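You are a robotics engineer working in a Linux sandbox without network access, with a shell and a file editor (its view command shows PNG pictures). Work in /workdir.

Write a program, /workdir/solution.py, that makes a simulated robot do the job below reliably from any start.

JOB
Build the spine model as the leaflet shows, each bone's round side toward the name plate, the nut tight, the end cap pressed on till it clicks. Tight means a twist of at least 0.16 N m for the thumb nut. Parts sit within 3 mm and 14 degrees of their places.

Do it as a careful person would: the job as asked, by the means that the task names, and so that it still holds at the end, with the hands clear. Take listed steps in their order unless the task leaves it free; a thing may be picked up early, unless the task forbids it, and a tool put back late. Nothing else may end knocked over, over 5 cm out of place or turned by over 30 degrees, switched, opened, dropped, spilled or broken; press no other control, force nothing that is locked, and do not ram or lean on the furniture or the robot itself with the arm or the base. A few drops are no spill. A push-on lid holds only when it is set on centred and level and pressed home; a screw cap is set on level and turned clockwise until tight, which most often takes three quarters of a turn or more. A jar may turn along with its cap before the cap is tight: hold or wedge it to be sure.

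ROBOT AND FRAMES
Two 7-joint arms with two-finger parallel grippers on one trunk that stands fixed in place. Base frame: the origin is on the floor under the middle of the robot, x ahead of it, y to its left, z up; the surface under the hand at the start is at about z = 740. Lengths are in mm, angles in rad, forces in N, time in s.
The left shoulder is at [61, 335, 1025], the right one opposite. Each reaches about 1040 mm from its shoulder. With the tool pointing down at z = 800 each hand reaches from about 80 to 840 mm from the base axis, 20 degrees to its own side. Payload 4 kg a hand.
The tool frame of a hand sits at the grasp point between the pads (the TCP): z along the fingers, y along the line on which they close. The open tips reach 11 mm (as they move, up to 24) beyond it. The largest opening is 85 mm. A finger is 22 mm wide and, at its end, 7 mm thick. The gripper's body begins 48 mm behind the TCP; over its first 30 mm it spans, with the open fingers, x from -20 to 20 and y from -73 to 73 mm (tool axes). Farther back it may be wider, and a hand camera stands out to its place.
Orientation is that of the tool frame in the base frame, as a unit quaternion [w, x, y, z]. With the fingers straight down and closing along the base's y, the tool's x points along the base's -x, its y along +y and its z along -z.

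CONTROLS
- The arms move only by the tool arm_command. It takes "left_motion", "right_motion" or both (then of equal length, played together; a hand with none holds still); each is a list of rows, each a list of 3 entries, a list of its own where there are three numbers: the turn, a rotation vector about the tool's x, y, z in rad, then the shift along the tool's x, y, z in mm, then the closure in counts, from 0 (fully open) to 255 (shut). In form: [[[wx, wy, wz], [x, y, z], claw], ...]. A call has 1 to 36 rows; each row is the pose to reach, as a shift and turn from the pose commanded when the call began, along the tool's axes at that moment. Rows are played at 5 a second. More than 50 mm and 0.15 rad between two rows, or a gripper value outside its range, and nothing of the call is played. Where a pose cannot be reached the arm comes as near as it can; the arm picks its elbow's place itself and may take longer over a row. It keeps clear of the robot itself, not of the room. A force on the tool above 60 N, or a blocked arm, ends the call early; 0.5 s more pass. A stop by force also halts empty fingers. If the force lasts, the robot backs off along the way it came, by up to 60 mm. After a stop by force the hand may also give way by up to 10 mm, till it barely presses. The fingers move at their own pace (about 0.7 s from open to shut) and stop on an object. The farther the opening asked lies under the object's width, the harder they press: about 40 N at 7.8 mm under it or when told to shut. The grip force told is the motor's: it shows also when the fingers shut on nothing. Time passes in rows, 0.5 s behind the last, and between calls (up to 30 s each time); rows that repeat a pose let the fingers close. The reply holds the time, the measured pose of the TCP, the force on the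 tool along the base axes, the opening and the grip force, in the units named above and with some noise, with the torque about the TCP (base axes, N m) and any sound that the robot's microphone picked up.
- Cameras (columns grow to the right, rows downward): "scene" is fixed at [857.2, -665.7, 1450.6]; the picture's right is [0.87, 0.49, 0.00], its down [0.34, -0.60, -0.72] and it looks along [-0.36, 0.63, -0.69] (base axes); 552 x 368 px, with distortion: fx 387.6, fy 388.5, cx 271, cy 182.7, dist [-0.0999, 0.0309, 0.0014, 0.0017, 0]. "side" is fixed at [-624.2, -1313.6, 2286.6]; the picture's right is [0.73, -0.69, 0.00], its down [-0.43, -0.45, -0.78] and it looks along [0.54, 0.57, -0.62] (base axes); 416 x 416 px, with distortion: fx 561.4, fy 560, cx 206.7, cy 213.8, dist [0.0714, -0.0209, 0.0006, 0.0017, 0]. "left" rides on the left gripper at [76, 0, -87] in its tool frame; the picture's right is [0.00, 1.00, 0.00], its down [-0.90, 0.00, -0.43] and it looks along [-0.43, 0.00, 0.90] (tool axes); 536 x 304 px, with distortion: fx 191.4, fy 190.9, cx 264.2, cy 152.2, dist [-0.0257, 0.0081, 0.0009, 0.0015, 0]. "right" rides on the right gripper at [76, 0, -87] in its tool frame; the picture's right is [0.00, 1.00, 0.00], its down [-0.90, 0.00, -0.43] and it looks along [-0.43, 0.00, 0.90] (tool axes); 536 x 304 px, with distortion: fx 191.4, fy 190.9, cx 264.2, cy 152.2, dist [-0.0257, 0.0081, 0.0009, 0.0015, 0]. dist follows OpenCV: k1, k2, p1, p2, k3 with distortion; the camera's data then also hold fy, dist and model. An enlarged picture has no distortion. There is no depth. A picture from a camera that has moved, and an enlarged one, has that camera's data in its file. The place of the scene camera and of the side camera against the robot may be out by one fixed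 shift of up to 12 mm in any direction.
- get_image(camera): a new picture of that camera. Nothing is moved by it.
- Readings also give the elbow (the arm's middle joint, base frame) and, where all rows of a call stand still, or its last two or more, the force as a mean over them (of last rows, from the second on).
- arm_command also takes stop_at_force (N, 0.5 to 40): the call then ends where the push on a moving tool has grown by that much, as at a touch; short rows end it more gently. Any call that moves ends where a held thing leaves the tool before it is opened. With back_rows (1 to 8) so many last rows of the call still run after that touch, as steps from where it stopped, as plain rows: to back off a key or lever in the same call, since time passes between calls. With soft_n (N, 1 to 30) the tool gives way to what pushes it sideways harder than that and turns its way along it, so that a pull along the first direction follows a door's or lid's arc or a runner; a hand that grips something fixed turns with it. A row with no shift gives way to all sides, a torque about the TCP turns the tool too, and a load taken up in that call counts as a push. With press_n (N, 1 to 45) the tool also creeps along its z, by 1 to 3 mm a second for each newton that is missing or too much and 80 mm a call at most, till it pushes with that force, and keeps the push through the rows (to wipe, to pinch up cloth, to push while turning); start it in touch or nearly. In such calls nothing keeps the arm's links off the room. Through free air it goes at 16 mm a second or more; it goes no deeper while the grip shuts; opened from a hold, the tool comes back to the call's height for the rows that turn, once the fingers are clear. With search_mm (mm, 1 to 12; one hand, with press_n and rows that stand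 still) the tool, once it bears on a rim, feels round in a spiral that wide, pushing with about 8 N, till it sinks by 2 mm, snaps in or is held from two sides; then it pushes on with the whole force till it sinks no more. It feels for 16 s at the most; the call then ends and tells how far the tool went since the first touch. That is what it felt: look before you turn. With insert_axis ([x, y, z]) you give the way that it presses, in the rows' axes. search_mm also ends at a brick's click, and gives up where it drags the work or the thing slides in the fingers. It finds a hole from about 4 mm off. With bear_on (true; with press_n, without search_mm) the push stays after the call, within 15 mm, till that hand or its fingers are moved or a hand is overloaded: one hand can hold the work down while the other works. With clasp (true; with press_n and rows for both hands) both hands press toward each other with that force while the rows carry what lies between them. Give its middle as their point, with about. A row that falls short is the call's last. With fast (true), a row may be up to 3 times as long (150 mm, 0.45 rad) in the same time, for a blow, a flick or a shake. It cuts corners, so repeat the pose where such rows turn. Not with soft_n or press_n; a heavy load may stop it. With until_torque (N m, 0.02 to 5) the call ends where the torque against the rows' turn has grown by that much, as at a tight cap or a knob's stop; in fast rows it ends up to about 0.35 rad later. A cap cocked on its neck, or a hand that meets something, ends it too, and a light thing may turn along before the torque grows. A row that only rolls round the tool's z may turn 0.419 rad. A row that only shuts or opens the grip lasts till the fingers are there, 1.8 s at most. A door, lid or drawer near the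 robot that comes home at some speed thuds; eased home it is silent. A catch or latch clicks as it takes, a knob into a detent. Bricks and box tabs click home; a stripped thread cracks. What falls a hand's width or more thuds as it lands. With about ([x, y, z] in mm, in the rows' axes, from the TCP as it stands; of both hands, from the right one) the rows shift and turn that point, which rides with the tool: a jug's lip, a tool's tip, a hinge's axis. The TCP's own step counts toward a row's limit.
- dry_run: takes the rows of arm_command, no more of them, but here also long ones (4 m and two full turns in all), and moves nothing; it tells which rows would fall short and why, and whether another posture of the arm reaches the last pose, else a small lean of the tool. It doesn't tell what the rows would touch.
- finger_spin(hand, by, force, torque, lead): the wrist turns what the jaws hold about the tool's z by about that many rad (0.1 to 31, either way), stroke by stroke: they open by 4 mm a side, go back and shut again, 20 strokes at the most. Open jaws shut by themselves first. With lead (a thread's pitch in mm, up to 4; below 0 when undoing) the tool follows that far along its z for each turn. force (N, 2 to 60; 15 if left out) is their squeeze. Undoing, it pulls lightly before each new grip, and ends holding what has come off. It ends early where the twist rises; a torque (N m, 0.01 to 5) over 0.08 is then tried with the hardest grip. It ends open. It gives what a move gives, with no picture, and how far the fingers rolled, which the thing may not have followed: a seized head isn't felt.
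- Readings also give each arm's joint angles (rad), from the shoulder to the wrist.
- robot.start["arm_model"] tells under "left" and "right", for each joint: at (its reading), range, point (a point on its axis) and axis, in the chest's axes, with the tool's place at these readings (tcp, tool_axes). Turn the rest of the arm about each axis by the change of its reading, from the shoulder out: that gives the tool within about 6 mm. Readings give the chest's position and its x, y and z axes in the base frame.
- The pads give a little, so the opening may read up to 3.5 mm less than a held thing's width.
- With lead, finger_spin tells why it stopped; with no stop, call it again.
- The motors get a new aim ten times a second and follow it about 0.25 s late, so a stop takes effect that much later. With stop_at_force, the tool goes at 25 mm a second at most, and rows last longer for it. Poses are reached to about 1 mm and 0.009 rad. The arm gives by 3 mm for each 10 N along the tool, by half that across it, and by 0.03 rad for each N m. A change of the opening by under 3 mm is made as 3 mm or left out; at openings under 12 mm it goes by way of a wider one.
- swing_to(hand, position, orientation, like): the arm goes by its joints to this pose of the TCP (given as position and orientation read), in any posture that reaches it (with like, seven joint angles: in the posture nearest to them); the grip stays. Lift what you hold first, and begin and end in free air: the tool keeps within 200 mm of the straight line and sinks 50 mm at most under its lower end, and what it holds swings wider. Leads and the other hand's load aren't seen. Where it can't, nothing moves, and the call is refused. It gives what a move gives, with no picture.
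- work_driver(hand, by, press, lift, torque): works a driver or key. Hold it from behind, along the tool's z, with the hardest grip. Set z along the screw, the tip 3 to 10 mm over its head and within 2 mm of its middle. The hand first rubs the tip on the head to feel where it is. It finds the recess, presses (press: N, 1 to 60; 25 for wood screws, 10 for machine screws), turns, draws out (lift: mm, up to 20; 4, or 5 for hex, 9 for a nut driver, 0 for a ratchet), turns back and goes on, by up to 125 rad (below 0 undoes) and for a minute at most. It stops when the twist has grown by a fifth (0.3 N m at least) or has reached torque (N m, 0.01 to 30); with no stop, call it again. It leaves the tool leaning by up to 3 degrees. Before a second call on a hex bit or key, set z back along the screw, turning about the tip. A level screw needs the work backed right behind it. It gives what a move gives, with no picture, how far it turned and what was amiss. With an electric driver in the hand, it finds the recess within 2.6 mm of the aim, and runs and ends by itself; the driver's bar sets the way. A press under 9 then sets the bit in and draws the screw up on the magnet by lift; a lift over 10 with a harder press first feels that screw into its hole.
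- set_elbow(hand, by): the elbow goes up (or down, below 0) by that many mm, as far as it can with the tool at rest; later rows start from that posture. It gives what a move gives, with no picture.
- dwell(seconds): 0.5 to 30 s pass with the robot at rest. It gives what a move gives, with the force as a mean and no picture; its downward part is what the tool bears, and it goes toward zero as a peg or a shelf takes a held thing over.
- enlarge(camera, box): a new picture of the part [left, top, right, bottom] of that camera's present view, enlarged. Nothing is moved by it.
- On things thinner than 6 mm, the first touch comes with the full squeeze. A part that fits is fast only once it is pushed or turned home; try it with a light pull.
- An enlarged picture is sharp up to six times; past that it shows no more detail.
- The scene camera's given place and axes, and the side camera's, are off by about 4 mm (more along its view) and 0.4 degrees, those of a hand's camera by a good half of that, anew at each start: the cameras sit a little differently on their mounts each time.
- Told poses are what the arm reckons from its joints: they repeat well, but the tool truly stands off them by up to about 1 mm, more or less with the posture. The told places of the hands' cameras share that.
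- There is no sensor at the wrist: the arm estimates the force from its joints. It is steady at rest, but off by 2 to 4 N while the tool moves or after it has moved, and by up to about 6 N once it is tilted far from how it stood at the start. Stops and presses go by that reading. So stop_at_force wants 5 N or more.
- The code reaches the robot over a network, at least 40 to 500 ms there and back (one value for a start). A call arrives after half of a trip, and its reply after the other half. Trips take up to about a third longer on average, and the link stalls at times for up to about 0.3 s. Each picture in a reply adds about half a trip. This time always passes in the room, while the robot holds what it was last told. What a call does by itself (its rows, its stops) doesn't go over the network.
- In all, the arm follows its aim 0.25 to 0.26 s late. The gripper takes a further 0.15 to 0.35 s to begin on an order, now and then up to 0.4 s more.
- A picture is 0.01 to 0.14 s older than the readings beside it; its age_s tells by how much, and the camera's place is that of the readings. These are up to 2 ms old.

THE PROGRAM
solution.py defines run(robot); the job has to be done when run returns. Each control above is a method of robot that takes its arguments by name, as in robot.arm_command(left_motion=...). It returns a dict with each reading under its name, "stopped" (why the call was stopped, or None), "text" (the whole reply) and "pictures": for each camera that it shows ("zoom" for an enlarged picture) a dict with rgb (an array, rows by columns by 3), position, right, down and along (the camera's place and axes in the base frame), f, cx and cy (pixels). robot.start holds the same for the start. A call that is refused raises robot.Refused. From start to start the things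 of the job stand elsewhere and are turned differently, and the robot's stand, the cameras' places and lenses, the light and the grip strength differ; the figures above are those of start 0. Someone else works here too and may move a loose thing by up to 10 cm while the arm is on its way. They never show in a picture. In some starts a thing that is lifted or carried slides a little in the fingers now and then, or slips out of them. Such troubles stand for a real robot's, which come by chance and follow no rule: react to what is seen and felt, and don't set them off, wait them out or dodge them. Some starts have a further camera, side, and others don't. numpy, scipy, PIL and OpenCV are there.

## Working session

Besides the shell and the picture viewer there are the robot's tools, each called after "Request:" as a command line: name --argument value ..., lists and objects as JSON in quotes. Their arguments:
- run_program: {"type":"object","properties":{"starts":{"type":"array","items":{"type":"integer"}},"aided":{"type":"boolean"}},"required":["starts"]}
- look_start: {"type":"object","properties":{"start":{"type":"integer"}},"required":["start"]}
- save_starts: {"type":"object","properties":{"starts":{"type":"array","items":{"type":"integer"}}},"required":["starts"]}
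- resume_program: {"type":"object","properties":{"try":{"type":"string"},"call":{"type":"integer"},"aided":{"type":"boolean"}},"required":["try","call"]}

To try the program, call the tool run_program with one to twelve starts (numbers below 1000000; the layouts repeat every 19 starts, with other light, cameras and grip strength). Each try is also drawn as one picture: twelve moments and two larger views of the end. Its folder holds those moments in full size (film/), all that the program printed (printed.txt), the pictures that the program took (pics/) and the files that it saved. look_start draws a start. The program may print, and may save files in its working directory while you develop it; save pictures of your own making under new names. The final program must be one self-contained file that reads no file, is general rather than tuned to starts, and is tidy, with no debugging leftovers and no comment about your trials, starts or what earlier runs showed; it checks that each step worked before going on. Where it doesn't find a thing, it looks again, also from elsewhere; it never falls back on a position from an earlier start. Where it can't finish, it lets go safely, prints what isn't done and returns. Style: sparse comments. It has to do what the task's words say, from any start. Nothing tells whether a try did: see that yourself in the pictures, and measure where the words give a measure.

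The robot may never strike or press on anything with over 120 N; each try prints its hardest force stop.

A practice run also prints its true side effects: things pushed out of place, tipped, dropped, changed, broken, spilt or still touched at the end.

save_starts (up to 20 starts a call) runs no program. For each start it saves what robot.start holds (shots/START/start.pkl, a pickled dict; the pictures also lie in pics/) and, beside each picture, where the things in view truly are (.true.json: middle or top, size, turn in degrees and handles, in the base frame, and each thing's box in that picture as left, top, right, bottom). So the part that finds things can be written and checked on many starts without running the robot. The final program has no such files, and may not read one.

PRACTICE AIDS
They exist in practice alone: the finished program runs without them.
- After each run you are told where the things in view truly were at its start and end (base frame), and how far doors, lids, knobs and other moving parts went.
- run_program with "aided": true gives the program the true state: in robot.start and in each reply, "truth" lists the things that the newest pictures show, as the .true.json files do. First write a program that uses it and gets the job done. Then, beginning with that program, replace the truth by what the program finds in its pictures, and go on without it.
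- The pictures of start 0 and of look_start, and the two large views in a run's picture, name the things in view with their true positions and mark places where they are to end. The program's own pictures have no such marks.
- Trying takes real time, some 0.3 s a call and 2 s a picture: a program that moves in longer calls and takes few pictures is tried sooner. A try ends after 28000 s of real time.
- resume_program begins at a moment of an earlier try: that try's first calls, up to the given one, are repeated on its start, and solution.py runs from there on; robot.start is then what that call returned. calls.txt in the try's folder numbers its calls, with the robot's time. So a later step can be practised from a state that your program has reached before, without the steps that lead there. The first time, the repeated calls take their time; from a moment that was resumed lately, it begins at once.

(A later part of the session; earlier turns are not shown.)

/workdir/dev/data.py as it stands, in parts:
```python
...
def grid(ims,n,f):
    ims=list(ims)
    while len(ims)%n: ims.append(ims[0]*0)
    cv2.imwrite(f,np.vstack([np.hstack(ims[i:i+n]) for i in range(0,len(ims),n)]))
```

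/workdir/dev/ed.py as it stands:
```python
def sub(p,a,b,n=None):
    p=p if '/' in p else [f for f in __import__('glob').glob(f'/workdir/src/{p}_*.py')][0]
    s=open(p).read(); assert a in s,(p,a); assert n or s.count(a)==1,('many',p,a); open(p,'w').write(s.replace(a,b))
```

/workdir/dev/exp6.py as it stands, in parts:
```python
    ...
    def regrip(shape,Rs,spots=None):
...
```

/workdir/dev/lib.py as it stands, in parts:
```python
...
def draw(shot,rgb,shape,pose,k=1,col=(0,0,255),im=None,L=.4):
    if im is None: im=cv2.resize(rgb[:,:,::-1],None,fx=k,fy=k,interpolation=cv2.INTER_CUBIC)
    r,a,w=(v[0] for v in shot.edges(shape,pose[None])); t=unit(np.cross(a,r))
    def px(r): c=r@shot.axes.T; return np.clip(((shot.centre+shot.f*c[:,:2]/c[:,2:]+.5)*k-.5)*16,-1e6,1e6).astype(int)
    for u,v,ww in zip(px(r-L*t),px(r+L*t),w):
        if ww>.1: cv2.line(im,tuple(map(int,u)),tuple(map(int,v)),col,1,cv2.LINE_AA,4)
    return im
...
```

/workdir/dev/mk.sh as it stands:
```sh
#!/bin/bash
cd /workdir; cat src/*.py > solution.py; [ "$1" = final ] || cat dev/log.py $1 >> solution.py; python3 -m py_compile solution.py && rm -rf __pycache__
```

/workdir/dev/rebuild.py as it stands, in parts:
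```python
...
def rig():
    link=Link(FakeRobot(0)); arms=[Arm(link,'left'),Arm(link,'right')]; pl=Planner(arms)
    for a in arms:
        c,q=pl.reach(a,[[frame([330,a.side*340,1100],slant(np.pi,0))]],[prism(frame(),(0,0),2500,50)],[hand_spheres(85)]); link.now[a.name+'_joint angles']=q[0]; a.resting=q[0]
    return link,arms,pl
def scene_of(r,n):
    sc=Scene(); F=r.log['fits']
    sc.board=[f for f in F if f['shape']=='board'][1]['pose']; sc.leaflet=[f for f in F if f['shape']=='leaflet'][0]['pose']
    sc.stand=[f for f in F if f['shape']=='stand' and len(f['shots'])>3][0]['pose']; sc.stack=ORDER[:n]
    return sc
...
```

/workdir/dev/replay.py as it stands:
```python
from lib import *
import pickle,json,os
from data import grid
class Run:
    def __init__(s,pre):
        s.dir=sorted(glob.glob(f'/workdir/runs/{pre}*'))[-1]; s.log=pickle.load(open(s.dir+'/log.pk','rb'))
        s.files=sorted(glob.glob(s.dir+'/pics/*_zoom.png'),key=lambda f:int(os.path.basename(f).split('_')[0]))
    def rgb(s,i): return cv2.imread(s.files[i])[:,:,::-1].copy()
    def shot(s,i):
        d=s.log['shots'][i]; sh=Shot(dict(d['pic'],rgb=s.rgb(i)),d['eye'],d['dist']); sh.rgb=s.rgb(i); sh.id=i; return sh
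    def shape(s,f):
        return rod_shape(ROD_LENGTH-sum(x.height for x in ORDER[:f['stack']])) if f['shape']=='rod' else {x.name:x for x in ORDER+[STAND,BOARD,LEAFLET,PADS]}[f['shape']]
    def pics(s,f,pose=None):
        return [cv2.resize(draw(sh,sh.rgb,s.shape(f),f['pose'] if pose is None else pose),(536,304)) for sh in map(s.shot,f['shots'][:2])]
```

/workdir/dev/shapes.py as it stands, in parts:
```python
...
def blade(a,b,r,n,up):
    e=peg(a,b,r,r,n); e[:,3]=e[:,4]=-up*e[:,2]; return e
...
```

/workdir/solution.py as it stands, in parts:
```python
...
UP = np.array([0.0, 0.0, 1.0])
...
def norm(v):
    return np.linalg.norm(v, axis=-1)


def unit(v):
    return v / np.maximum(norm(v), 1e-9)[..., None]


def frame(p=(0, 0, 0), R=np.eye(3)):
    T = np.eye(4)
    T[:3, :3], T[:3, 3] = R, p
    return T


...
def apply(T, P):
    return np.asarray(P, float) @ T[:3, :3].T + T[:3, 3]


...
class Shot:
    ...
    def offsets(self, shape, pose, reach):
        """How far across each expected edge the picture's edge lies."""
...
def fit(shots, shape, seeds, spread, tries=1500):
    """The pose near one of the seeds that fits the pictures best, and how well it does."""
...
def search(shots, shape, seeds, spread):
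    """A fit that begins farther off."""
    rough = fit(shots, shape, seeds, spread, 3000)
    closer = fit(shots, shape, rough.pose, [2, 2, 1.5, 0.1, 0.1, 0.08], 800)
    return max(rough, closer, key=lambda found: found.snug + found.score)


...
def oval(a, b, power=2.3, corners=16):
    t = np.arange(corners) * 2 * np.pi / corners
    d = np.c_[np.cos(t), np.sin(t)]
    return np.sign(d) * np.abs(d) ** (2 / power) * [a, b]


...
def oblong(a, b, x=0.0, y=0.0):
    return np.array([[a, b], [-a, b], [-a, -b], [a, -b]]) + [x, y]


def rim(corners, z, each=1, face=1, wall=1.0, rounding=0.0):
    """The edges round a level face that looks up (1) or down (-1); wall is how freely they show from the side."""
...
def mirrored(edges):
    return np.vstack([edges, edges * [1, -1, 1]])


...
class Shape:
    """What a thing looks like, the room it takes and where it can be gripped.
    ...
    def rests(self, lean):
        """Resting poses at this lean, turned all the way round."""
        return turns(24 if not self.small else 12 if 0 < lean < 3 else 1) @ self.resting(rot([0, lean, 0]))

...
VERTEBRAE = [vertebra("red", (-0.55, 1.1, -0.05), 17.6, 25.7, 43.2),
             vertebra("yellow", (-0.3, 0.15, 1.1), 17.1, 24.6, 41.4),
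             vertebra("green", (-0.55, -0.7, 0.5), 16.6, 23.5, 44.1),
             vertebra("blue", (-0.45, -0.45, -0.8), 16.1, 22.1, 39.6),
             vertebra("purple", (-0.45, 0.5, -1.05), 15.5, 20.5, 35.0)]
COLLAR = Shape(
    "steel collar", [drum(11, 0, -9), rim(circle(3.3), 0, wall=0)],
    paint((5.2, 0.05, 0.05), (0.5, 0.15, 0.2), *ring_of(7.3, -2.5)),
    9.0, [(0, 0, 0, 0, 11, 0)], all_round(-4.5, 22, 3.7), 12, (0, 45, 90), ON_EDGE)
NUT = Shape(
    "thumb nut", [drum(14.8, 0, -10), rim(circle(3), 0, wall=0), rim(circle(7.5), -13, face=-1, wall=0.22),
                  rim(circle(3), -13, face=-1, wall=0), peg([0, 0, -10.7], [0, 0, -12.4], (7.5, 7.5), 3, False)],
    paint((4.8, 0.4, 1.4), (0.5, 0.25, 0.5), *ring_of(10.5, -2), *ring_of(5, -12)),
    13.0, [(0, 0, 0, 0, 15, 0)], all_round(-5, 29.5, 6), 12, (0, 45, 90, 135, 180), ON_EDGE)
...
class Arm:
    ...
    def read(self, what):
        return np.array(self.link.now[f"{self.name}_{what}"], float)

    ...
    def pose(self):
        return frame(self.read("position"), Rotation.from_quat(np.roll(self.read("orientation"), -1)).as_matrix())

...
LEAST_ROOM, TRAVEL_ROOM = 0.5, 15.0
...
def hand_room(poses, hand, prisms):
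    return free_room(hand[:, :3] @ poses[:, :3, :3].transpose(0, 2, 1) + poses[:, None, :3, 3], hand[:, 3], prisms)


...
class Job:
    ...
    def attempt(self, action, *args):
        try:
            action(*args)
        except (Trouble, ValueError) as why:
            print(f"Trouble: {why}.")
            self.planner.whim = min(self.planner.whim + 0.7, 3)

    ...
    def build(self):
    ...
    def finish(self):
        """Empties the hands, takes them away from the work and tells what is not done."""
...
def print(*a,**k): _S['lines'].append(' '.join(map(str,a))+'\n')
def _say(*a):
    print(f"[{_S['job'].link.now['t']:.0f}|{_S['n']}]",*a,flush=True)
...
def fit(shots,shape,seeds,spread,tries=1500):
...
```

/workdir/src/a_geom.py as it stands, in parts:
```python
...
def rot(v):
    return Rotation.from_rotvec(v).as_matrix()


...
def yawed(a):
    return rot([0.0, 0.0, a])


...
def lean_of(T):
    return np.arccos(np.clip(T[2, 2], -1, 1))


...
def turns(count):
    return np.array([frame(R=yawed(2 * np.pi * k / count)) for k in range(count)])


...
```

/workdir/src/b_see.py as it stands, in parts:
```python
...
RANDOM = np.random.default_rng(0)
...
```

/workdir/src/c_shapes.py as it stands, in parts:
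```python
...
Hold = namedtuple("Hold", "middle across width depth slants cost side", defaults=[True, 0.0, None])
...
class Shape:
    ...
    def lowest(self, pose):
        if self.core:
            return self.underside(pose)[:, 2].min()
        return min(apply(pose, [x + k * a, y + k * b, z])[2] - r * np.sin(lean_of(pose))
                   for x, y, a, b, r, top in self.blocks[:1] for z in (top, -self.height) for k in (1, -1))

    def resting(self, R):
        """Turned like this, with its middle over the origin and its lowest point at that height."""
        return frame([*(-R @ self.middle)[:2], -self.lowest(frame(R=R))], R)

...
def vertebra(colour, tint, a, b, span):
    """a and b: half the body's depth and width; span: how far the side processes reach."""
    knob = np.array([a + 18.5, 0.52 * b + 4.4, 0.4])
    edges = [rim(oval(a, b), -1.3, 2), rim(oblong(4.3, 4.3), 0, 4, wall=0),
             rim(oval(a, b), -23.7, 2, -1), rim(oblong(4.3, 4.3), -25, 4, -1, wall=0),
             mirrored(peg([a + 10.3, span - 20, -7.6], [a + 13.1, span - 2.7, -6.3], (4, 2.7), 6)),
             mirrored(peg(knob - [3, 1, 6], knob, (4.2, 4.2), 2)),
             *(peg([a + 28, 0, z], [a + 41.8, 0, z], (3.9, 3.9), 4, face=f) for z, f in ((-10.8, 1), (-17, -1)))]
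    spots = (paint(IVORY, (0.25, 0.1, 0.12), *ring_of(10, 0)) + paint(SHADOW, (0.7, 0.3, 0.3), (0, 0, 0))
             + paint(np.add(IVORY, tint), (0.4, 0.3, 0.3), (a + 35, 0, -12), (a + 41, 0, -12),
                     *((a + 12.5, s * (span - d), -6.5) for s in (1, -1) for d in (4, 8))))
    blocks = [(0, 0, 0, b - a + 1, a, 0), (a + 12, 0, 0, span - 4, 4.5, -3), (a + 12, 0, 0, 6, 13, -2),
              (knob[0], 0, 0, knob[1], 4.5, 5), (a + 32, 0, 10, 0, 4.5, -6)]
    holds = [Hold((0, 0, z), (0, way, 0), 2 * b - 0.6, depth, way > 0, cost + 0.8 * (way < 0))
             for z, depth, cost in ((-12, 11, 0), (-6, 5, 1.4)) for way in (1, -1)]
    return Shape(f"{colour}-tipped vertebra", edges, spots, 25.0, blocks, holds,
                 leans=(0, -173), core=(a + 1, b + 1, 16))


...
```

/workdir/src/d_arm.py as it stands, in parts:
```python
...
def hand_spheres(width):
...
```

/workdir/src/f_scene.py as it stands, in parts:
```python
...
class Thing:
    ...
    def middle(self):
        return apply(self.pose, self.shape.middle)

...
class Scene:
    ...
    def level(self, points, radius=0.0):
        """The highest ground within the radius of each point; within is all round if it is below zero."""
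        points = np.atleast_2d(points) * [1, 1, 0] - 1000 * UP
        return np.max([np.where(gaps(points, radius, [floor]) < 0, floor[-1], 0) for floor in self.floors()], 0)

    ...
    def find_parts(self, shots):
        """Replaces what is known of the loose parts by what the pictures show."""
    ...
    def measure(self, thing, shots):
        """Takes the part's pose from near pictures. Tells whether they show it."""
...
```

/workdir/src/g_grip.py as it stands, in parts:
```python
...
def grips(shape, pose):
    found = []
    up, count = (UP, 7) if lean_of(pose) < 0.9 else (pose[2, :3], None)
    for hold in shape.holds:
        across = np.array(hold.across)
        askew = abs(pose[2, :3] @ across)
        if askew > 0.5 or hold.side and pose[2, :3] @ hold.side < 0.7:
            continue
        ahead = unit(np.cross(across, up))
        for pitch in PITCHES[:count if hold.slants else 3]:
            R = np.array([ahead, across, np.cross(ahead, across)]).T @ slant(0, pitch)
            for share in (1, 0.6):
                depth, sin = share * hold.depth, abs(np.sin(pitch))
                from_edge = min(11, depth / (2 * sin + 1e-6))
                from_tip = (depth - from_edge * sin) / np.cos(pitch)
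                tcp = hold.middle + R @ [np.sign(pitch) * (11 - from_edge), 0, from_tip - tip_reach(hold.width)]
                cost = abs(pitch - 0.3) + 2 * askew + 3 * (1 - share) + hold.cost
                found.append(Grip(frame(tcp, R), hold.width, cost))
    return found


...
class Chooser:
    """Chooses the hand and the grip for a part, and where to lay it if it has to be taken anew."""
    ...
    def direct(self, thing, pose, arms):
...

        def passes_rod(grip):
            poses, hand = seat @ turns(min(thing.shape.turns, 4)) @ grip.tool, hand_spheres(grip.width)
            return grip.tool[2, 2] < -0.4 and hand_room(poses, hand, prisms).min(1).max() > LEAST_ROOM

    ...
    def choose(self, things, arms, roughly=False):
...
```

View /workdir/pics/p.png

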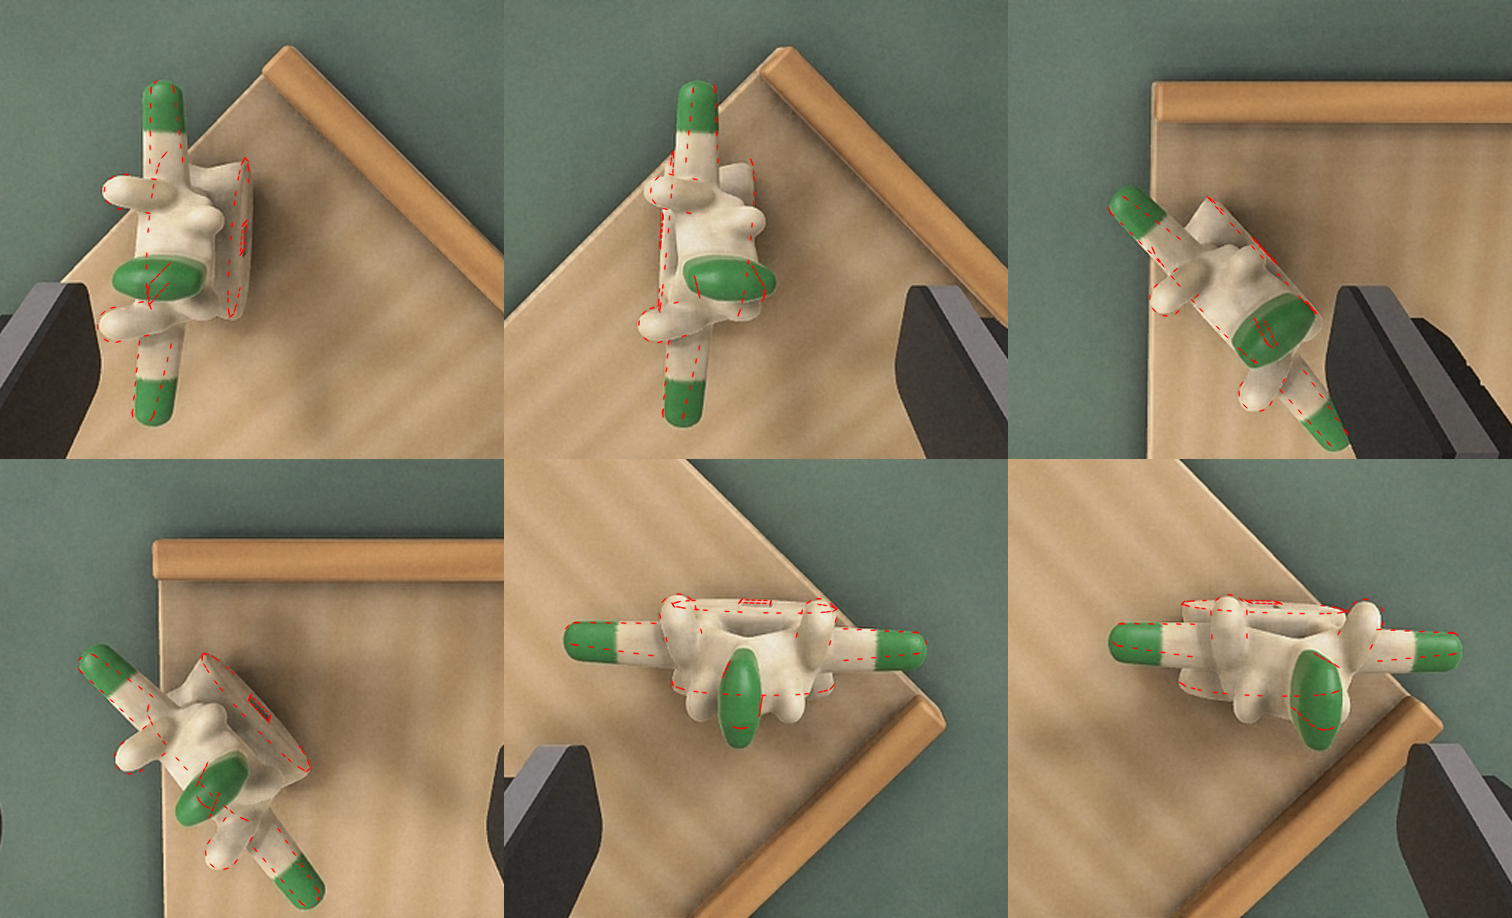

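```bash
cd /workdir && export OMP_NUM_THREADS=1 OPENBLAS_NUM_THREADS=1 && cp -r src bak/v8 && cp solution.py /tmp/old_solution.py && grep -n "face=\|peg(" src/*.py | cut -c1-150 | head -20; dev/py - <<'E'
from ed import sub
sub('b','''        rays += across * (np.sign((across * shape.bulges).sum(-1)) * norm(shape.bulges))[..., None]
''','''        rays += shape.swell(across) * np.sign((across * shape.bulges).sum(-1))[..., None]
''')
sub('c','''# An edge is a point, its tangent, how far the body bulges beside it, and the two faces that meet there.
''','''# An edge is a point, its tangent, how far the body bulges beside it, the two faces that meet there,
# and the proportions of that bulge along x, y and z.
''')
sub('c','''IVORY, SHADOW =''','''ROUND = (1, 1, 1)
IVORY, SHADOW =''')
sub('c','''along, rounding * out, *faces]''','''along, rounding * out, *faces, ROUND]''')
sub('c','''def peg(a, b, radii, count, round_end=True, face=0):
    """The outline of a round peg from a to b, or of the upper (1) or lower (-1) side of a blade."""''',
'''def peg(a, b, radii, count, round_end=True, tall=1.0):
    """The outline of a peg from a to b that is so many times as tall as it is wide."""''')
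sub('c','''    return np.array([[*e, -face * e[2], -face * e[2]] for e in edges])
''','''    return np.array([[*e, [0, 0, 0], [0, 0, 0], [1, 1, tall]] for e in edges])


def crown(centre, radius, tall):
    """The outline of a peg's end that points along x, as it shows from there."""
    return np.array([[centre, [0, -z, y], radius * unit(np.array([0.5, y, z])), *[[1, 0, 0]] * 2, [1, 1, tall]]
                     for y, z in unit(oval(tall, 1, 2, 12))])
''')
sub('c','''[1, 0, -0.6], [-1, 0, -0.6]]''','''[1, 0, -0.6], [-1, 0, -0.6], ROUND]''')
sub('c','''    return np.array([[centre + [0, y, z], [0, -z / radius, y / radius], [0, 0, 0], [-1, 0.5, -0.6], [-1, -0.1, -0.3]]
                     for y, z in oval(radius, radius, 2, 5)])''','''    return np.array([[centre + [0, radius * y, radius * z], [0, -z, y], [0, 0, 0], [-1, 0.5, -0.6], [-1, -0.1, -0.3],
                      ROUND] for y, z in oval(1, 1, 2, 5)])''')
sub('c','''        self.points, self.tangents, self.bulges, *self.faces = np.vstack(edges).astype(np.float32).transpose(1, 0, 2)
''','''        rows = np.vstack(edges).astype(np.float32).transpose(1, 0, 2)
        self.points, self.tangents, self.bulges, *self.faces, self.proportions = rows
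''')
sub('c','''    def hidden(self, rays):''','''    def swell(self, ways):
        """From each edge's point to where its bulge reaches farthest in that way."""
        return unit(ways * self.proportions) * (self.proportions * norm(self.bulges)[:, None])

    def hidden(self, rays):''')
sub('c','''        level = np.sqrt(np.maximum(0, 1 - (self.tangents @ pose[2, :3]) ** 2))
        return apply(pose, self.points) - np.outer(level * norm(self.bulges), UP)''','''        return apply(pose, self.points + self.swell(np.cross(self.tangents, np.cross(self.tangents, pose[2, :3]))))''')
sub('c','''(4, 2.7), 6)),''','''(4, 2.7), 6, tall=1.6)),''')
sub('c','''             *(peg([a + 28, 0, z], [a + 41.8, 0, z], (3.9, 3.9), 4, face=f) for z, f in ((-10.8, 1), (-17, -1)))]''',
'''             peg([a + 28, 0, -14], [a + 41.8, 0, -14], (3.9, 3.9), 4, tall=2.4), crown([a + 41.8, 0, -14], 3.9, 2.4)]''')
E
dev/mk.sh; cat > dev/t39.py <<'E'
from rebuild import *
from scipy.optimize import minimize
a,b,span=16.6,23.5,44.1
names='tz0 tz1 tall tr0 tr1 sz0 sz1 stall sr0 sr1 sx kz kr ktall'.split()
x0=np.array([-7.6,-6.3,1.6,4,2.7,-14,-14,2.4,3.9,3.9,41.8,.4,4.2,1.]); sc_=np.array([1,1,.2,.4,.4,1,1,.3,.3,.3,1,1,.3,.2])
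def make(x):
    tz0,tz1,tall,tr0,tr1,sz0,sz1,stall,sr0,sr1,sx,kz,kr,ktall=x
    knob=np.array([a+18.5,.52*b+4.4,kz])
    edges = [rim(oval(a, b), -1.3, 2), rim(oblong(4.3, 4.3), 0, 4, wall=0), rim(oval(a, b), -23.7, 2, -1), rim(oblong(4.3, 4.3), -25, 4, -1, wall=0),
      mirrored(peg([a + 10.3, span - 20, tz0], [a + 13.1, span - 2.7, tz1], (tr0,tr1), 6,tall=tall)), mirrored(peg(knob - [3, 1, 6], knob, (kr,kr), 2,tall=ktall)),
      peg([a + 28, 0, sz0], [a + sx, 0, sz1], (sr0,sr1), 4, tall=stall), crown([a + sx, 0, sz1], sr1, stall)]
    s=VERTEBRAE[2]; n=Shape(s.name,edges,np.hstack([s.spots,s.colours,s.tolerances]),25.,s.blocks,s.holds,core=s.core); return n
r=Run('038_start106'); s=VERTEBRAE[2]; D=[]
seed=frame([481,330,749])@s.rests(-np.pi/2)
for ids in [(93,94),(137,138),(181,182),(251,252),(347,348)]:
    sh=[r.shot(i) for i in ids]; D.append([sh,search(sh,s,seed,[8,8,2,.1,.1,.12]).pose])
for run in ['038_start100','038_start102','038_start105','038_start106','038_start110']:
    r=Run(run)
    for who in('measure','mount'):
        f=[f for f in r.log['fits'] if f['who']==who and f['shape']==s.name and f['score']>.3][:1]
        if f: D.append([[r.shot(i) for i in f[0]['shots']],f[0]['pose']]); print(who,round(f[0]['score'],2),end=' ')
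def cost(x):
    n=make(x); t=0
    for sh,p in D:
        for shot in sh:
            _,_,off,w,shows=shot.offsets(n,p,1.6); t+=(w/(1+(off/.5)**2)).sum()/shows.sum()/len(sh)
    return -t/len(D)+2e-4*(((x-x0)/sc_)**2).sum()
x=x0.copy()
for it in range(4):
    n=make(x); F=[fit(sh,n,p,[1.5,1.5,1.5,.04,.04,.04],300) for sh,p in D]
    for d,f in zip(D,F): d[1]=f.pose
    print('\n',round(cost(x),3),' '.join(f'{f.score:.2f}/{f.snug:.2f}' for f in F))
    for k in range(len(x)):
        c=[x+np.eye(len(x))[k]*sc_[k]*d for d in(-1.5,-.8,-.3,0,.3,.8,1.5)]; x=min(c,key=cost)
    print(dict(zip(names,x.round(2).tolist())),end='')
n=make(x); ims=[draw(sh[0],sh[0].rgb,n,p,k=1.2,L=.6)[:,130:-130] for sh,p in D[:8]]; grid(ims,4,'pics/p.png')
E
timeout 560 dev/py dev/t39.py
```

```text
src/c_shapes.py:27:def rim(corners, z, each=1, face=1, wall=1.0, rounding=0.0):
src/c_shapes.py:39:def peg(a, b, radii, count, round_end=True, face=0):
src/c_shapes.py:53:    return peg(a, b, (0, 0), count, False)
src/c_shapes.py:70:    return np.vstack([rim(circle(radius), top), rim(circle(radius), bottom, face=-1),
src/c_shapes.py:71:                      peg([0, 0, top - 1.5], [0, 0, bottom + 1.5], (radius, radius), 4, False)])
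src/c_shapes.py:151:             mirrored(peg([a + 10.3, span - 20, -7.6], [a + 13.1, span - 2.7, -6.3], (4, 2.7), 6)),
src/c_shapes.py:152:             mirrored(peg(knob - [3, 1, 6], knob, (4.2, 4.2), 2)),
src/c_shapes.py:153:             *(peg([a + 28, 0, z], [a + 41.8, 0, z], (3.9, 3.9), 4, face=f) for z, f in ((-10.8, 1), (-17, -1)))]
src/c_shapes.py:172:     mirrored(peg([3.7, 29, -18], [3.8, 38, -14.4], (13.8, 13.4), 4)),
src/c_shapes.py:173:     mirrored(peg([22.2, 15.2, -7.9], [28.2, 17, -2.2], (4.4, 4.4), 3)),
src/c_shapes.py:176:     peg([20.3, 0, -20], [16, 0, -48], (10.3, 6.4), 4, False),
src/c_shapes.py:202:    "thumb nut", [drum(14.8, 0, -10), rim(circle(3), 0, wall=0), rim(circle(7.5), -13, face=-1, wall=0.22),
src/c_shapes.py:203:                  rim(circle(3), -13, face=-1, wall=0), peg([0, 0, -10.7], [0, 0, -12.4], (7.5, 7.5), 3, False)],
src/c_shapes.py:208:                rim(circle(2.9), -16, face=-1, wall=0)],
src/c_shapes.py:232:    edges = [rim(circle(2.2), 0), peg([0, 0, -2], [0, 0, 2 - thread], (2.9, 2.9), int(thread / 2), False)]
measure 0.71 mount 0.39 measure 0.64 mount 0.34 measure 0.74 mount 0.38 measure 0.65 measure 0.78 mount 0.38 
 -0.69 0.41/0.59 0.46/0.56 0.44/0.57 0.41/0.57 0.45/0.58 0.70/0.81 0.40/0.59 0.64/0.77 0.35/0.64 0.73/0.77 0.39/0.65 0.65/0.78 0.78/0.82 0.38/0.66
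{'tz0': -7.9, 'tz1': -6.6, 'tall': 1.66, 'tr0': 3.68, 'tr1': 2.82, 'sz0': -13.2, 'sz1': -14.0, 'stall': 2.4, 'sr0': 3.99, 'sr1': 3.99, 'sx': 41.5, 'kz': 0.7, 'kr': 4.11, 'ktall': 1.16}
 -0.721 0.41/0.67 0.47/0.64 0.46/0.62 0.44/0.62 0.48/0.63 0.71/0.81 0.39/0.62 0.64/0.77 0.35/0.65 0.75/0.78 0.39/0.72 0.65/0.79 0.79/0.83 0.38/0.66
{'tz0': -7.9, 'tz1': -6.9, 'tall': 1.66, 'tr0': 3.68, 'tr1': 2.82, 'sz0': -12.9, 'sz1': -14.0, 'stall': 2.4, 'sr0': 3.99, 'sr1': 4.08, 'sx': 41.2, 'kz': 0.7, 'kr': 4.02, 'ktall': 1.22}
 -0.731 0.41/0.66 0.47/0.64 0.47/0.64 0.44/0.64 0.48/0.62 0.71/0.82 0.40/0.64 0.65/0.77 0.34/0.68 0.74/0.79 0.39/0.72 0.66/0.79 0.79/0.83 0.38/0.67
{'tz0': -7.6, 'tz1': -6.9, 'tall': 1.6, 'tr0': 3.68, 'tr1': 2.94, 'sz0': -12.6, 'sz1': -14.0, 'stall': 2.4, 'sr0': 4.08, 'sr1': 4.17, 'sx': 40.9, 'kz': 0.7, 'kr': 3.93, 'ktall': 1.22}
 -0.733 0.41/0.69 0.47/0.67 0.47/0.64 0.45/0.63 0.49/0.61 0.72/0.81 0.40/0.63 0.65/0.77 0.35/0.67 0.74/0.78 0.39/0.73 0.66/0.78 0.79/0.82 0.38/0.68
{'tz0': -7.6, 'tz1': -6.9, 'tall': 1.6, 'tr0': 3.68, 'tr1': 2.94, 'sz0': -12.9, 'sz1': -14.0, 'stall': 2.4, 'sr0': 3.84, 'sr1': 4.17, 'sx': 40.9, 'kz': 0.7, 'kr': 3.93, 'ktall': 1.22}
```

View /workdir/pics/p.png

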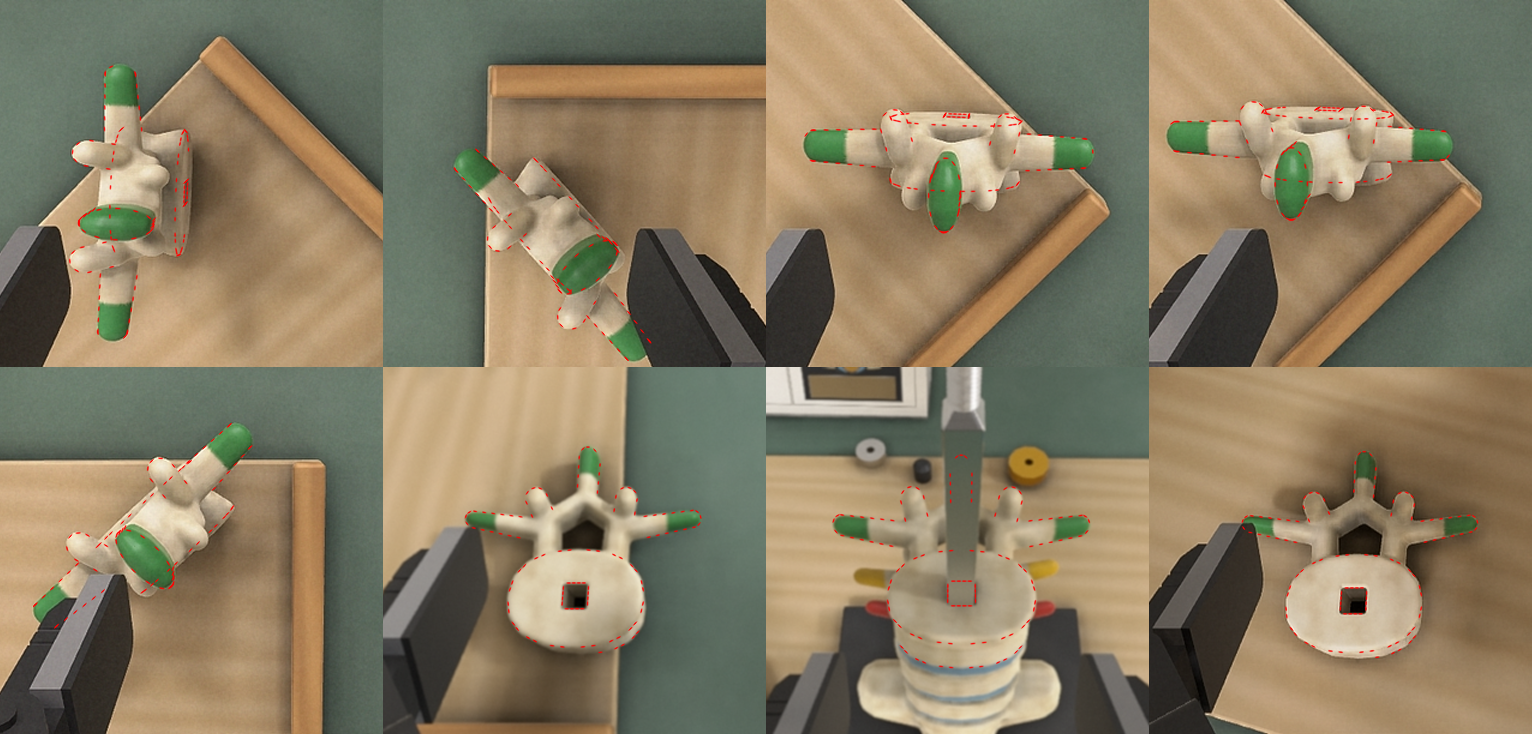

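```bash
cd /workdir && export OMP_NUM_THREADS=1 OPENBLAS_NUM_THREADS=1 && dev/py - <<'E'
from ed import sub
sub('c','''[a + 13.1, span - 2.7, -6.3], (4, 2.7), 6, tall=1.6)),''','''[a + 13.1, span - 2.7, -6.8], (3.8, 2.85), 6, tall=1.6)),''')
sub('c','''peg([a + 28, 0, -14], [a + 41.8, 0, -14], (3.9, 3.9), 4, tall=2.4), crown([a + 41.8, 0, -14], 3.9, 2.4)]''','''peg([a + 28, 0, -13], [a + 41.4, 0, -14], (4, 4), 4, tall=2.4), crown([a + 41.4, 0, -14], 4, 2.4)]''')
sub('c','''0.52 * b + 4.4, 0.4])''','''0.52 * b + 4.4, 0.6])''')
sub('c','''knob, (4.2, 4.2), 2)''','''knob, (4.1, 4.1), 2)''')
E
dev/mk.sh; for d in runs/*; do [ -f $d/log.txt ] && awk -v d=$(basename $d) '/slipped out/{n=$2; w=1; next} w&&/PICK/&&index($0,n){for(i=1;i<=NF;i++) if($i=="lean") print n, "lean", $(i+1), d; w=0} END{if(w) print n,"never",d}' $d/log.txt; done | sed 's/[a-z]*-tipped/vert/' | sort | awk '{k=$1; a[k]=a[k]" "($2=="never"?"NEVER:"$3:$3)} END{for(k in a) print k":"a[k]}'; cat dev/t28.py; cat dev/exp6.py | head -70
```

```text
vert: 0 0 0 0 0 NEVER:038_start106
thumb: 180 88
disc: 0 0 0 0 0 0 0 0 0 0 0 0
sacrum: 0 0 102 73
from rebuild import *
import time
link,arms,pl=rig(); r=Run('035_start67')
for shape,n,leans in((SACRUM,0,(75,-93)),(COLLAR,12,(90,)),(NUT,13,(90,180)),(CAP,14,(90,180))):
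  sc=scene_of(r,n); ch=Chooser(pl,sc)
  for lean in leans:
    out=[]
    for k in range(6):
        while 1:
            p=RANDOM.uniform([330,-450,0],[790,200,0]); p[2]=sc.level(p,shape.radius)[0]
            if p[2]<760: break
        t=Thing(shape,frame(p,yawed(RANDOM.uniform(0,7)))@shape.resting(rot([0,np.radians(lean),0]))); sc.loose=[t]; t0=time.time()
        try: pn=ch.choose([t],arms); o='rod' if pn.aside is None else f'{np.degrees(lean_of(pn.aside)):.0f}'+f'/{np.degrees(np.arcsin(pn.aside[2,1])):.0f}'*(shape is SACRUM)+f'+{shape.lowest(pn.aside)-sc.level(pn.aside[:3,3])[0]:.0f}'
        except Beyond: o=f'BEYOND{p[:2].round()}'
        out.append(f'{o}({time.time()-t0:.0f}s)')
    print(shape.name,lean,*out,flush=True)


# ---- drag some parts, upturn the nut, then the job
def _run(robot):
    job=Job(robot); sc=job.scene; ch=job.chooser
    for arm in job.arms:
        arm.move(shifted(arm.pose, max(0, SURVEY_Z - arm.pose[2, 3]) * UP)); arm.resting = arm.joints
    job.survey()
    def get(shape): return [t for t in sc.loose if t.shape is shape][0]
    def drag(shape):
        t=get(shape)
        try:
            job.inspect(ch.only_to_look(t,job.arms)); a=t.middle; job.drag(t); b=t.middle
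            t.pose=shifted(t.pose,(a-b)*.2); ok=job.inspect(ch.only_to_look(t,job.arms))
            _print('drag',shape.name,_r(a,0),'meant',_r(b-a,0),'went',ok,_r(t.middle-a,0),round(np.degrees(lean_of(t.pose))))
            if not ok: job.survey(); _print('  found',_r(get(shape).middle-a,0))
        except Trouble as e: _print('drag trouble',shape.name,e)
    def regrip(shape,Rs,spots=None):
        t=get(shape)
        try:
            job.inspect(ch.only_to_look(t,job.arms))
            offered=[g for g in grips(shape,t.pose) if any(shape.lowest(laid(shape,R,g))<12 for R in Rs)]
            plans=ch.pickings(t,t.pose,offered,job.arms); best=None
            for spot in (spots or [])+sc.free_spots(t)[:4]:
                for plan in plans[:10]+plans[10::len(plans)//15+1]:
                    poses=np.vstack([frame(spot)@turns(12)@x for R in Rs for x in [laid(shape,R,plan.grip)] if shape.lowest(x)<12])
                    c,q=ch.laying(plan.arm,t,plan.grip,poses); c=c+plan.cost
                    if c.min()<(best[0] if best else np.inf): best=(c.min(),plan._replace(aside=poses[c.argmin()]))
                if best: break
            if not best: return _print('no plan',shape.name)
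            job.pick(best[1]); job.lay_down(); _print('laid',shape.name,_r(t.middle-sc.stand[:3,3],0),round(np.degrees(lean_of(t.pose))))
        except Trouble as e:
            _print('setup trouble',shape.name,e)
            if job.held: job.lay_down() if job.holding else job.let_go()
    for s in (NUT,COLLAR,CAP,DISC,VERTEBRAE[1]): drag(s)
    regrip(NUT,[np.eye(3)],[[420,y,740.] for y in(0,-100,100,-200,200)]); regrip(NUT,[rot([0,s*np.pi/2,0]) for s in(1,-1)]); regrip(NUT,[rot([0,np.pi,0])])
    regrip(CAP,[np.eye(3)]); regrip(CAP,[rot([0,k*np.pi/2,0]) for k in(1,-1)])
    _say('SETUP DONE'); _print('setup ends at call',_S['n'])
    job.knows_table=False
    for arm in job.arms: job.rest(arm)
    job.build(); job.finish()
```

```bash
cd /workdir && export OMP_NUM_THREADS=1 OPENBLAS_NUM_THREADS=1 && dev/py - <<'E'
from ed import sub
sub('c','''    holds = [Hold((0, 0, z), (0, way, 0), 2 * b - 0.6, depth, way > 0, cost + 0.8 * (way < 0))
             for z, depth, cost in ((-12, 11, 0), (-6, 5, 1.4)) for way in (1, -1)]
''','''    holds = [Hold((0, 0, z), (0, way, 0), 2 * b - 0.6, depth, way > 0, cost + 0.8 * (way < 0), UP)
             for z, depth, cost in ((-12, 11, 0), (-6, 5, 1.4)) for way in (1, -1)]
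    holds += [Hold((a + 37, 0, -14), (0, way, 0), BLADE, 8, True, 2.0) for way in (1, -1)]
''')
sub('c','''                 leans=(0, -173), core''','''                 leans=(0, -90, -173), stations=((-90, 0),), core''')
sub('c','''ROUND = (1, 1, 1)
''','''ROUND = (1, 1, 1)
BLADE = 8.4  # a vertebra's rear process: taken from its free end, and only to set the bone upright
''')
sub('g','''            for share in (1, 0.6):
''','''            for share in (1, 0.6) if hold.width > BLADE or R[0, 2] < -0.4 else ():
''')
sub('g','''        def passes_rod(grip):
            poses, hand = seat @ turns(min(thing.shape.turns, 4)) @ grip.tool, hand_spheres(grip.width)
            return grip.tool[2, 2] < -0.4 and hand_room''','''        def passes_rod(grip):
            poses, hand = seat @ turns(min(thing.shape.turns, 4)) @ grip.tool, hand_spheres(grip.width)
            return grip.width > BLADE and grip.tool[2, 2] < -0.4 and hand_room''')
sub('g',"hold.side and pose[2, :3] @ hold.side < 0.7","hold.side is not None and pose[2, :3] @ hold.side < 0.7")
E
sed -n '/def passes_rod/,+3p' src/g_grip.py | awk '{print length($0)}'; sed -i 's/a.side\*340,1100/a.side*400,1200/; s/frame(\[330,/frame([300,/' dev/rebuild.py; dev/mk.sh; cat > dev/t40.py <<'E'
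from rebuild import *
import time
link,arms,pl=rig(); r=Run('038_start106'); sc=scene_of(r,6); s=VERTEBRAE[2]
S=[f['shots'] for f in r.log['fits'] if f['shape']=='stand' and len(f['shots'])>3]
for ids in S[1:4]:
    t0=time.time(); sc.find_parts([r.shot(i) for i in ids]); print(ids[0],round(time.time()-t0),[(t.shape.name[:3],*t.middle.round().tolist(),round(np.degrees(lean_of(t.pose)))) for t in sc.loose if t.shape.core])
for ids in [(93,94),(137,138),(181,182),(251,252),(347,348)]:
    t=Thing(s,frame([489,340,749])@s.rests(np.radians(-173))[3]); sh=[r.shot(i) for i in ids]; print(sc.measure(t,sh),t.middle.round(1),t.pose[2,:3].round(2),round(np.degrees(np.arctan2(t.pose[1,2],t.pose[0,2]))))
ch=Chooser(pl,sc)
for lean in (-90,-173):
    out=[]
    for k in range(6):
        while 1:
            p=RANDOM.uniform([330,-450,0],[790,400,0]); p[2]=sc.level(p,s.radius)[0]
            if p[2]<760: break
        t=Thing(s,frame(p,yawed(RANDOM.uniform(0,7)))@s.resting(rot([0,np.radians(lean),0]))); sc.loose=[t]; t0=time.time()
        try: pn=ch.choose([t],arms); o='rod' if pn.aside is None else f'{np.degrees(lean_of(pn.aside)):.0f}+{s.lowest(pn.aside)-sc.level(pn.aside[:3,3])[0]:.0f} z{pn.grip.tool[:3,2].round(1)}'
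        except Beyond: o=f'BEYOND{p[:2].round()}'
        out.append(f'{o}({time.time()-t0:.0f}s)')
    print(lean,*out,flush=True)
E
timeout 570 dev/py dev/t40.py
```

```text
29
103
125
0
74 43 [('blu', 405.0, 19.0, 752.0, 0), ('pur', 669.0, 352.0, 761.0, 0), ('gre', 482.0, 331.0, 788.0, 90)]
96 45 [('pur', 669.0, 352.0, 761.0, 0), ('blu', 405.0, 19.0, 752.0, 1), ('gre', 482.0, 331.0, 788.0, 90)]
118 44 [('blu', 406.0, 19.0, 751.0, 1), ('pur', 669.0, 352.0, 761.0, 1), ('gre', 482.0, 331.0, 788.0, 90)]
True [481.1 330.8 788.5] [ 1.   -0.08  0.02] -138
True [481.  331.2 788.5] [ 1.   -0.06  0.01] -138
True [481.  330.7 788.1] [ 1.   -0.06  0.02] -138
True [481.2 330.4 788.2] [ 1.   -0.08  0.02] -138
True [481.2 330.9 788.3] [ 1.   -0.08  0.01] -138
-90 0+3 z[-0.8  0.  -0.6](0s) 90+0 z[-1.   0.   0.3](1s) 90+0 z[-1.   0.   0.3](1s) 0+4 z[-0.7  0.  -0.7](0s) 0+3 z[-0.8  0.  -0.6](0s) 0+3 z[-0.8  0.  -0.6](0s)
-173 90+0 z[-0.7  0.   0.7](1s) 90+0 z[-0.6  0.   0.8](1s) 90+0 z[-0.8  0.   0.6](1s) 90+0 z[-0.6  0.   0.8](1s) 90+0 z[-0.7  0.   0.7](1s) BEYOND[ 761. -413.](0s)
```

```bash
cd /workdir && export OMP_NUM_THREADS=1 OPENBLAS_NUM_THREADS=1 && dev/py - <<'E'
from ed import sub
sub('g','''            poses, hand = seat @ turns(min(thing.shape.turns, 4)) @ grip.tool, hand_spheres(grip.width)
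            return grip.width > BLADE and grip.tool[2, 2] < -0.4 and hand_room(poses, hand, prisms).min(1).max() > LEAST_ROOM
''','''            if grip.width <= BLADE or grip.tool[2, 2] > -0.4:
                return False
            poses = seat @ turns(min(thing.shape.turns, 4)) @ grip.tool
            return hand_room(poses, hand_spheres(grip.width), prisms).min(1).max() > LEAST_ROOM
''')
s=open('/workdir/dev/exp6.py').read()
a=s.index("    for s in (NUT,COLLAR"); b=s.index("    _say('SETUP DONE')")
s=s[:a]+'''    for v in VERTEBRAE[:2]: regrip(v,[rot([0,-np.pi/2,0])])
    regrip(VERTEBRAE[0],[rot([0,np.radians(-173),0])])
'''+s[b:].replace("    job.build(); job.finish()","    for k in range(30):\n        if len(sc.stack)<5: job.attempt(job.step)\n    job.finish()")
open('/workdir/dev/exp7.py','w').write(s)
E
dev/mk.sh dev/exp7.py; tail -8 solution.py
```

```text
    for v in VERTEBRAE[:2]: regrip(v,[rot([0,-np.pi/2,0])])
    regrip(VERTEBRAE[0],[rot([0,np.radians(-173),0])])
    _say('SETUP DONE'); _print('setup ends at call',_S['n'])
    job.knows_table=False
    for arm in job.arms: job.rest(arm)
    for k in range(30):
        if len(sc.stack)<5: job.attempt(job.step)
    job.finish()
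```

Request:
run_program --starts '[2,8,13]' --aided true

```text
start 2: the program ran to its end; ended at 1057 s after 529 calls; force stops 0; side effects: none; picture: runs/039_start2/film.png
truly, at the start (base frame, mm): sacrum middle [677.0, -237.0, 780.0], turned -82.0 degrees; spinal disc middle [580.0, 33.0, 753.0], turned -92.0 degrees; red-tipped vertebra middle [722.0, 46.0, 764.0], turned 129.0 degrees; spinal disc middle [433.0, -304.0, 744.0], turned 173.0 degrees; yellow-tipped vertebra middle [707.0, -375.0, 764.0], turned 121.0 degrees; spinal disc middle [336.0, -418.0, 744.0], turned -109.0 degrees; green-tipped vertebra middle [449.0, 189.0, 761.0], turned 179.0 degrees; spinal disc middle [558.0, -204.0, 753.0], turned 130.0 degrees; blue-tipped vertebra middle [398.0, 92.0, 755.0], turned 93.0 degrees; spinal disc middle [565.0, -300.0, 753.0], turned -81.0 degrees; purple-tipped vertebra middle [681.0, 220.0, 764.0], turned 176.0 degrees; spinal disc middle [549.0, -399.0, 753.0], turned 56.0 degrees; steel collar middle [695.0, -51.0, 753.0], turned 147.0 degrees; thumb nut middle [754.0, -196.0, 755.0], turned 107.0 degrees; end cap middle [752.0, -69.0, 757.0], turned 147.0 degrees; spine stand middle [560.0, -83.0, 892.0], turned -90.0 degrees
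truly, at the end (base frame, mm): sacrum middle [560.0, -82.0, 794.0], turned -90.0 degrees; spinal disc middle [552.0, -83.0, 827.0], turned -90.0 degrees; red-tipped vertebra middle [575.0, -83.0, 847.0], turned -91.0 degrees; spinal disc middle [552.0, -83.0, 861.0], turned 90.0 degrees; yellow-tipped vertebra middle [575.0, -83.0, 881.0], turned -90.0 degrees; spinal disc middle [336.0, -418.0, 744.0], turned -109.0 degrees; green-tipped vertebra middle [449.0, 189.0, 761.0], turned 179.0 degrees; spinal disc middle [558.0, -204.0, 753.0], turned 130.0 degrees; blue-tipped vertebra middle [398.0, 92.0, 755.0], turned 93.0 degrees; spinal disc middle [565.0, -300.0, 753.0], turned -81.0 degrees; purple-tipped vertebra middle [681.0, 220.0, 764.0], turned 176.0 degrees; spinal disc middle [549.0, -399.0, 753.0], turned 56.0 degrees; steel collar middle [695.0, -51.0, 753.0], turned 147.0 degrees; thumb nut middle [754.0, -196.0, 755.0], turned 107.0 degrees; end cap middle [752.0, -69.0, 757.0], turned 147.0 degrees
no plan red-tipped vertebra
laid yellow-tipped vertebra (138 -300 26) 90
no plan red-tipped vertebra
setup ends at call 81
calls 529 cpu 236 troubles 3 | The end cap has not clicked.

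start 8: the program ran to its end; ended at 811 s after 418 calls; force stops 0; side effects: none; picture: runs/039_start8/film.png
truly, at the start (base frame, mm): sacrum middle [677.0, -137.0, 780.0], turned -82.0 degrees; spinal disc middle [495.0, -101.0, 753.0], turned 119.0 degrees; red-tipped vertebra middle [703.0, 162.0, 764.0], turned -170.0 degrees; spinal disc middle [390.0, -206.0, 744.0], turned -109.0 degrees; yellow-tipped vertebra middle [670.0, -299.0, 764.0], turned -96.0 degrees; spinal disc middle [469.0, -272.0, 753.0], turned -121.0 degrees; green-tipped vertebra middle [367.0, 197.0, 755.0], turned 87.0 degrees; spinal disc middle [565.0, -118.0, 753.0], turned -94.0 degrees; blue-tipped vertebra middle [572.0, 264.0, 764.0], turned 101.0 degrees; spinal disc middle [565.0, -200.0, 753.0], turned -81.0 degrees; purple-tipped vertebra middle [683.0, 293.0, 764.0], turned -79.0 degrees; spinal disc middle [530.0, -417.0, 744.0], turned -141.0 degrees; steel collar middle [741.0, 62.0, 753.0], turned 87.0 degrees; thumb nut middle [767.0, -82.0, 752.0], turned 120.0 degrees; end cap middle [749.0, 16.0, 757.0], turned -177.0 degrees; spine stand middle [560.0, 17.0, 892.0], turned -90.0 degrees
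truly, at the end (base frame, mm): sacrum middle [560.0, 17.0, 794.0], turned -89.0 degrees; spinal disc middle [495.0, -101.0, 753.0], turned 119.0 degrees; red-tipped vertebra middle [575.0, 17.0, 847.0], turned -90.0 degrees; spinal disc middle [390.0, -206.0, 744.0], turned -109.0 degrees; yellow-tipped vertebra middle [576.0, 17.0, 881.0], turned -89.0 degrees; spinal disc middle [552.0, 17.0, 861.0], turned -89.0 degrees; green-tipped vertebra middle [367.0, 197.0, 755.0], turned 87.0 degrees; spinal disc middle [552.0, 17.0, 827.0], turned -90.0 degrees; blue-tipped vertebra middle [572.0, 264.0, 764.0], turned 101.0 degrees; spinal disc middle [565.0, -200.0, 753.0], turned -81.0 degrees; purple-tipped vertebra middle [683.0, 293.0, 764.0], turned -79.0 degrees; spinal disc middle [530.0, -417.0, 744.0], turned -141.0 degrees; steel collar middle [741.0, 62.0, 753.0], turned 87.0 degrees; thumb nut middle [767.0, -82.0, 752.0], turned 120.0 degrees; end cap middle [749.0, 16.0, 757.0], turned -177.0 degrees
laid red-tipped vertebra (150 144 26) 90
no plan yellow-tipped vertebra
laid red-tipped vertebra (148 143 2) 173
setup ends at call 112
calls 418 cpu 155 troubles 1 | The end cap has not clicked.

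start 13: the program ran to its end; ended at 508 s after 283 calls; force stops 0; side effects: none; picture: runs/039_start13/film.png
truly, at the start (base frame, mm): sacrum middle [740.0, -256.0, 780.0], turned 114.0 degrees; spinal disc middle [416.0, -139.0, 744.0], turned 123.0 degrees; red-tipped vertebra middle [639.0, 59.0, 764.0], turned -86.0 degrees; spinal disc middle [495.0, -350.0, 753.0], turned -97.0 degrees; yellow-tipped vertebra middle [754.0, -415.0, 764.0], turned -125.0 degrees; spinal disc middle [458.0, -468.0, 753.0], turned 20.0 degrees; green-tipped vertebra middle [485.0, 149.0, 764.0], turned 169.0 degrees; spinal disc middle [605.0, -262.0, 753.0], turned 103.0 degrees; blue-tipped vertebra middle [455.0, 19.0, 762.0], turned -101.0 degrees; spinal disc middle [565.0, -350.0, 753.0], turned -81.0 degrees; purple-tipped vertebra middle [738.0, 64.0, 764.0], turned 177.0 degrees; spinal disc middle [524.0, -451.0, 753.0], turned -5.0 degrees; steel collar middle [659.0, -254.0, 753.0], turned -97.0 degrees; thumb nut middle [757.0, -139.0, 755.0], turned -30.0 degrees; end cap middle [759.0, -90.0, 757.0], turned -141.0 degrees; spine stand middle [560.0, -133.0, 892.0], turned -90.0 degrees
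truly, at the end (base frame, mm): sacrum middle [559.0, -133.0, 794.0], turned -90.0 degrees; spinal disc middle [552.0, -133.0, 827.0], turned 89.0 degrees; red-tipped vertebra middle [576.0, -133.0, 847.0], turned -91.0 degrees; spinal disc middle [495.0, -350.0, 753.0], turned -97.0 degrees; yellow-tipped vertebra middle [575.0, -133.0, 881.0], turned -91.0 degrees; spinal disc middle [458.0, -468.0, 753.0], turned 20.0 degrees; green-tipped vertebra middle [485.0, 149.0, 764.0], turned 169.0 degrees; spinal disc middle [552.0, -133.0, 861.0], turned 89.0 degrees; blue-tipped vertebra middle [455.0, 19.0, 762.0], turned -101.0 degrees; spinal disc middle [565.0, -350.0, 753.0], turned -81.0 degrees; purple-tipped vertebra middle [738.0, 64.0, 764.0], turned 176.0 degrees; spinal disc middle [524.0, -451.0, 753.0], turned -5.0 degrees; steel collar middle [659.0, -254.0, 753.0], turned -97.0 degrees; thumb nut middle [757.0, -139.0, 755.0], turned -30.0 degrees; end cap middle [759.0, -90.0, 757.0], turned -141.0 degrees
no plan red-tipped vertebra
no plan yellow-tipped vertebra
no plan red-tipped vertebra
setup ends at call 63
calls 283 cpu 80 troubles 0 | The end cap has not clicked.
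```

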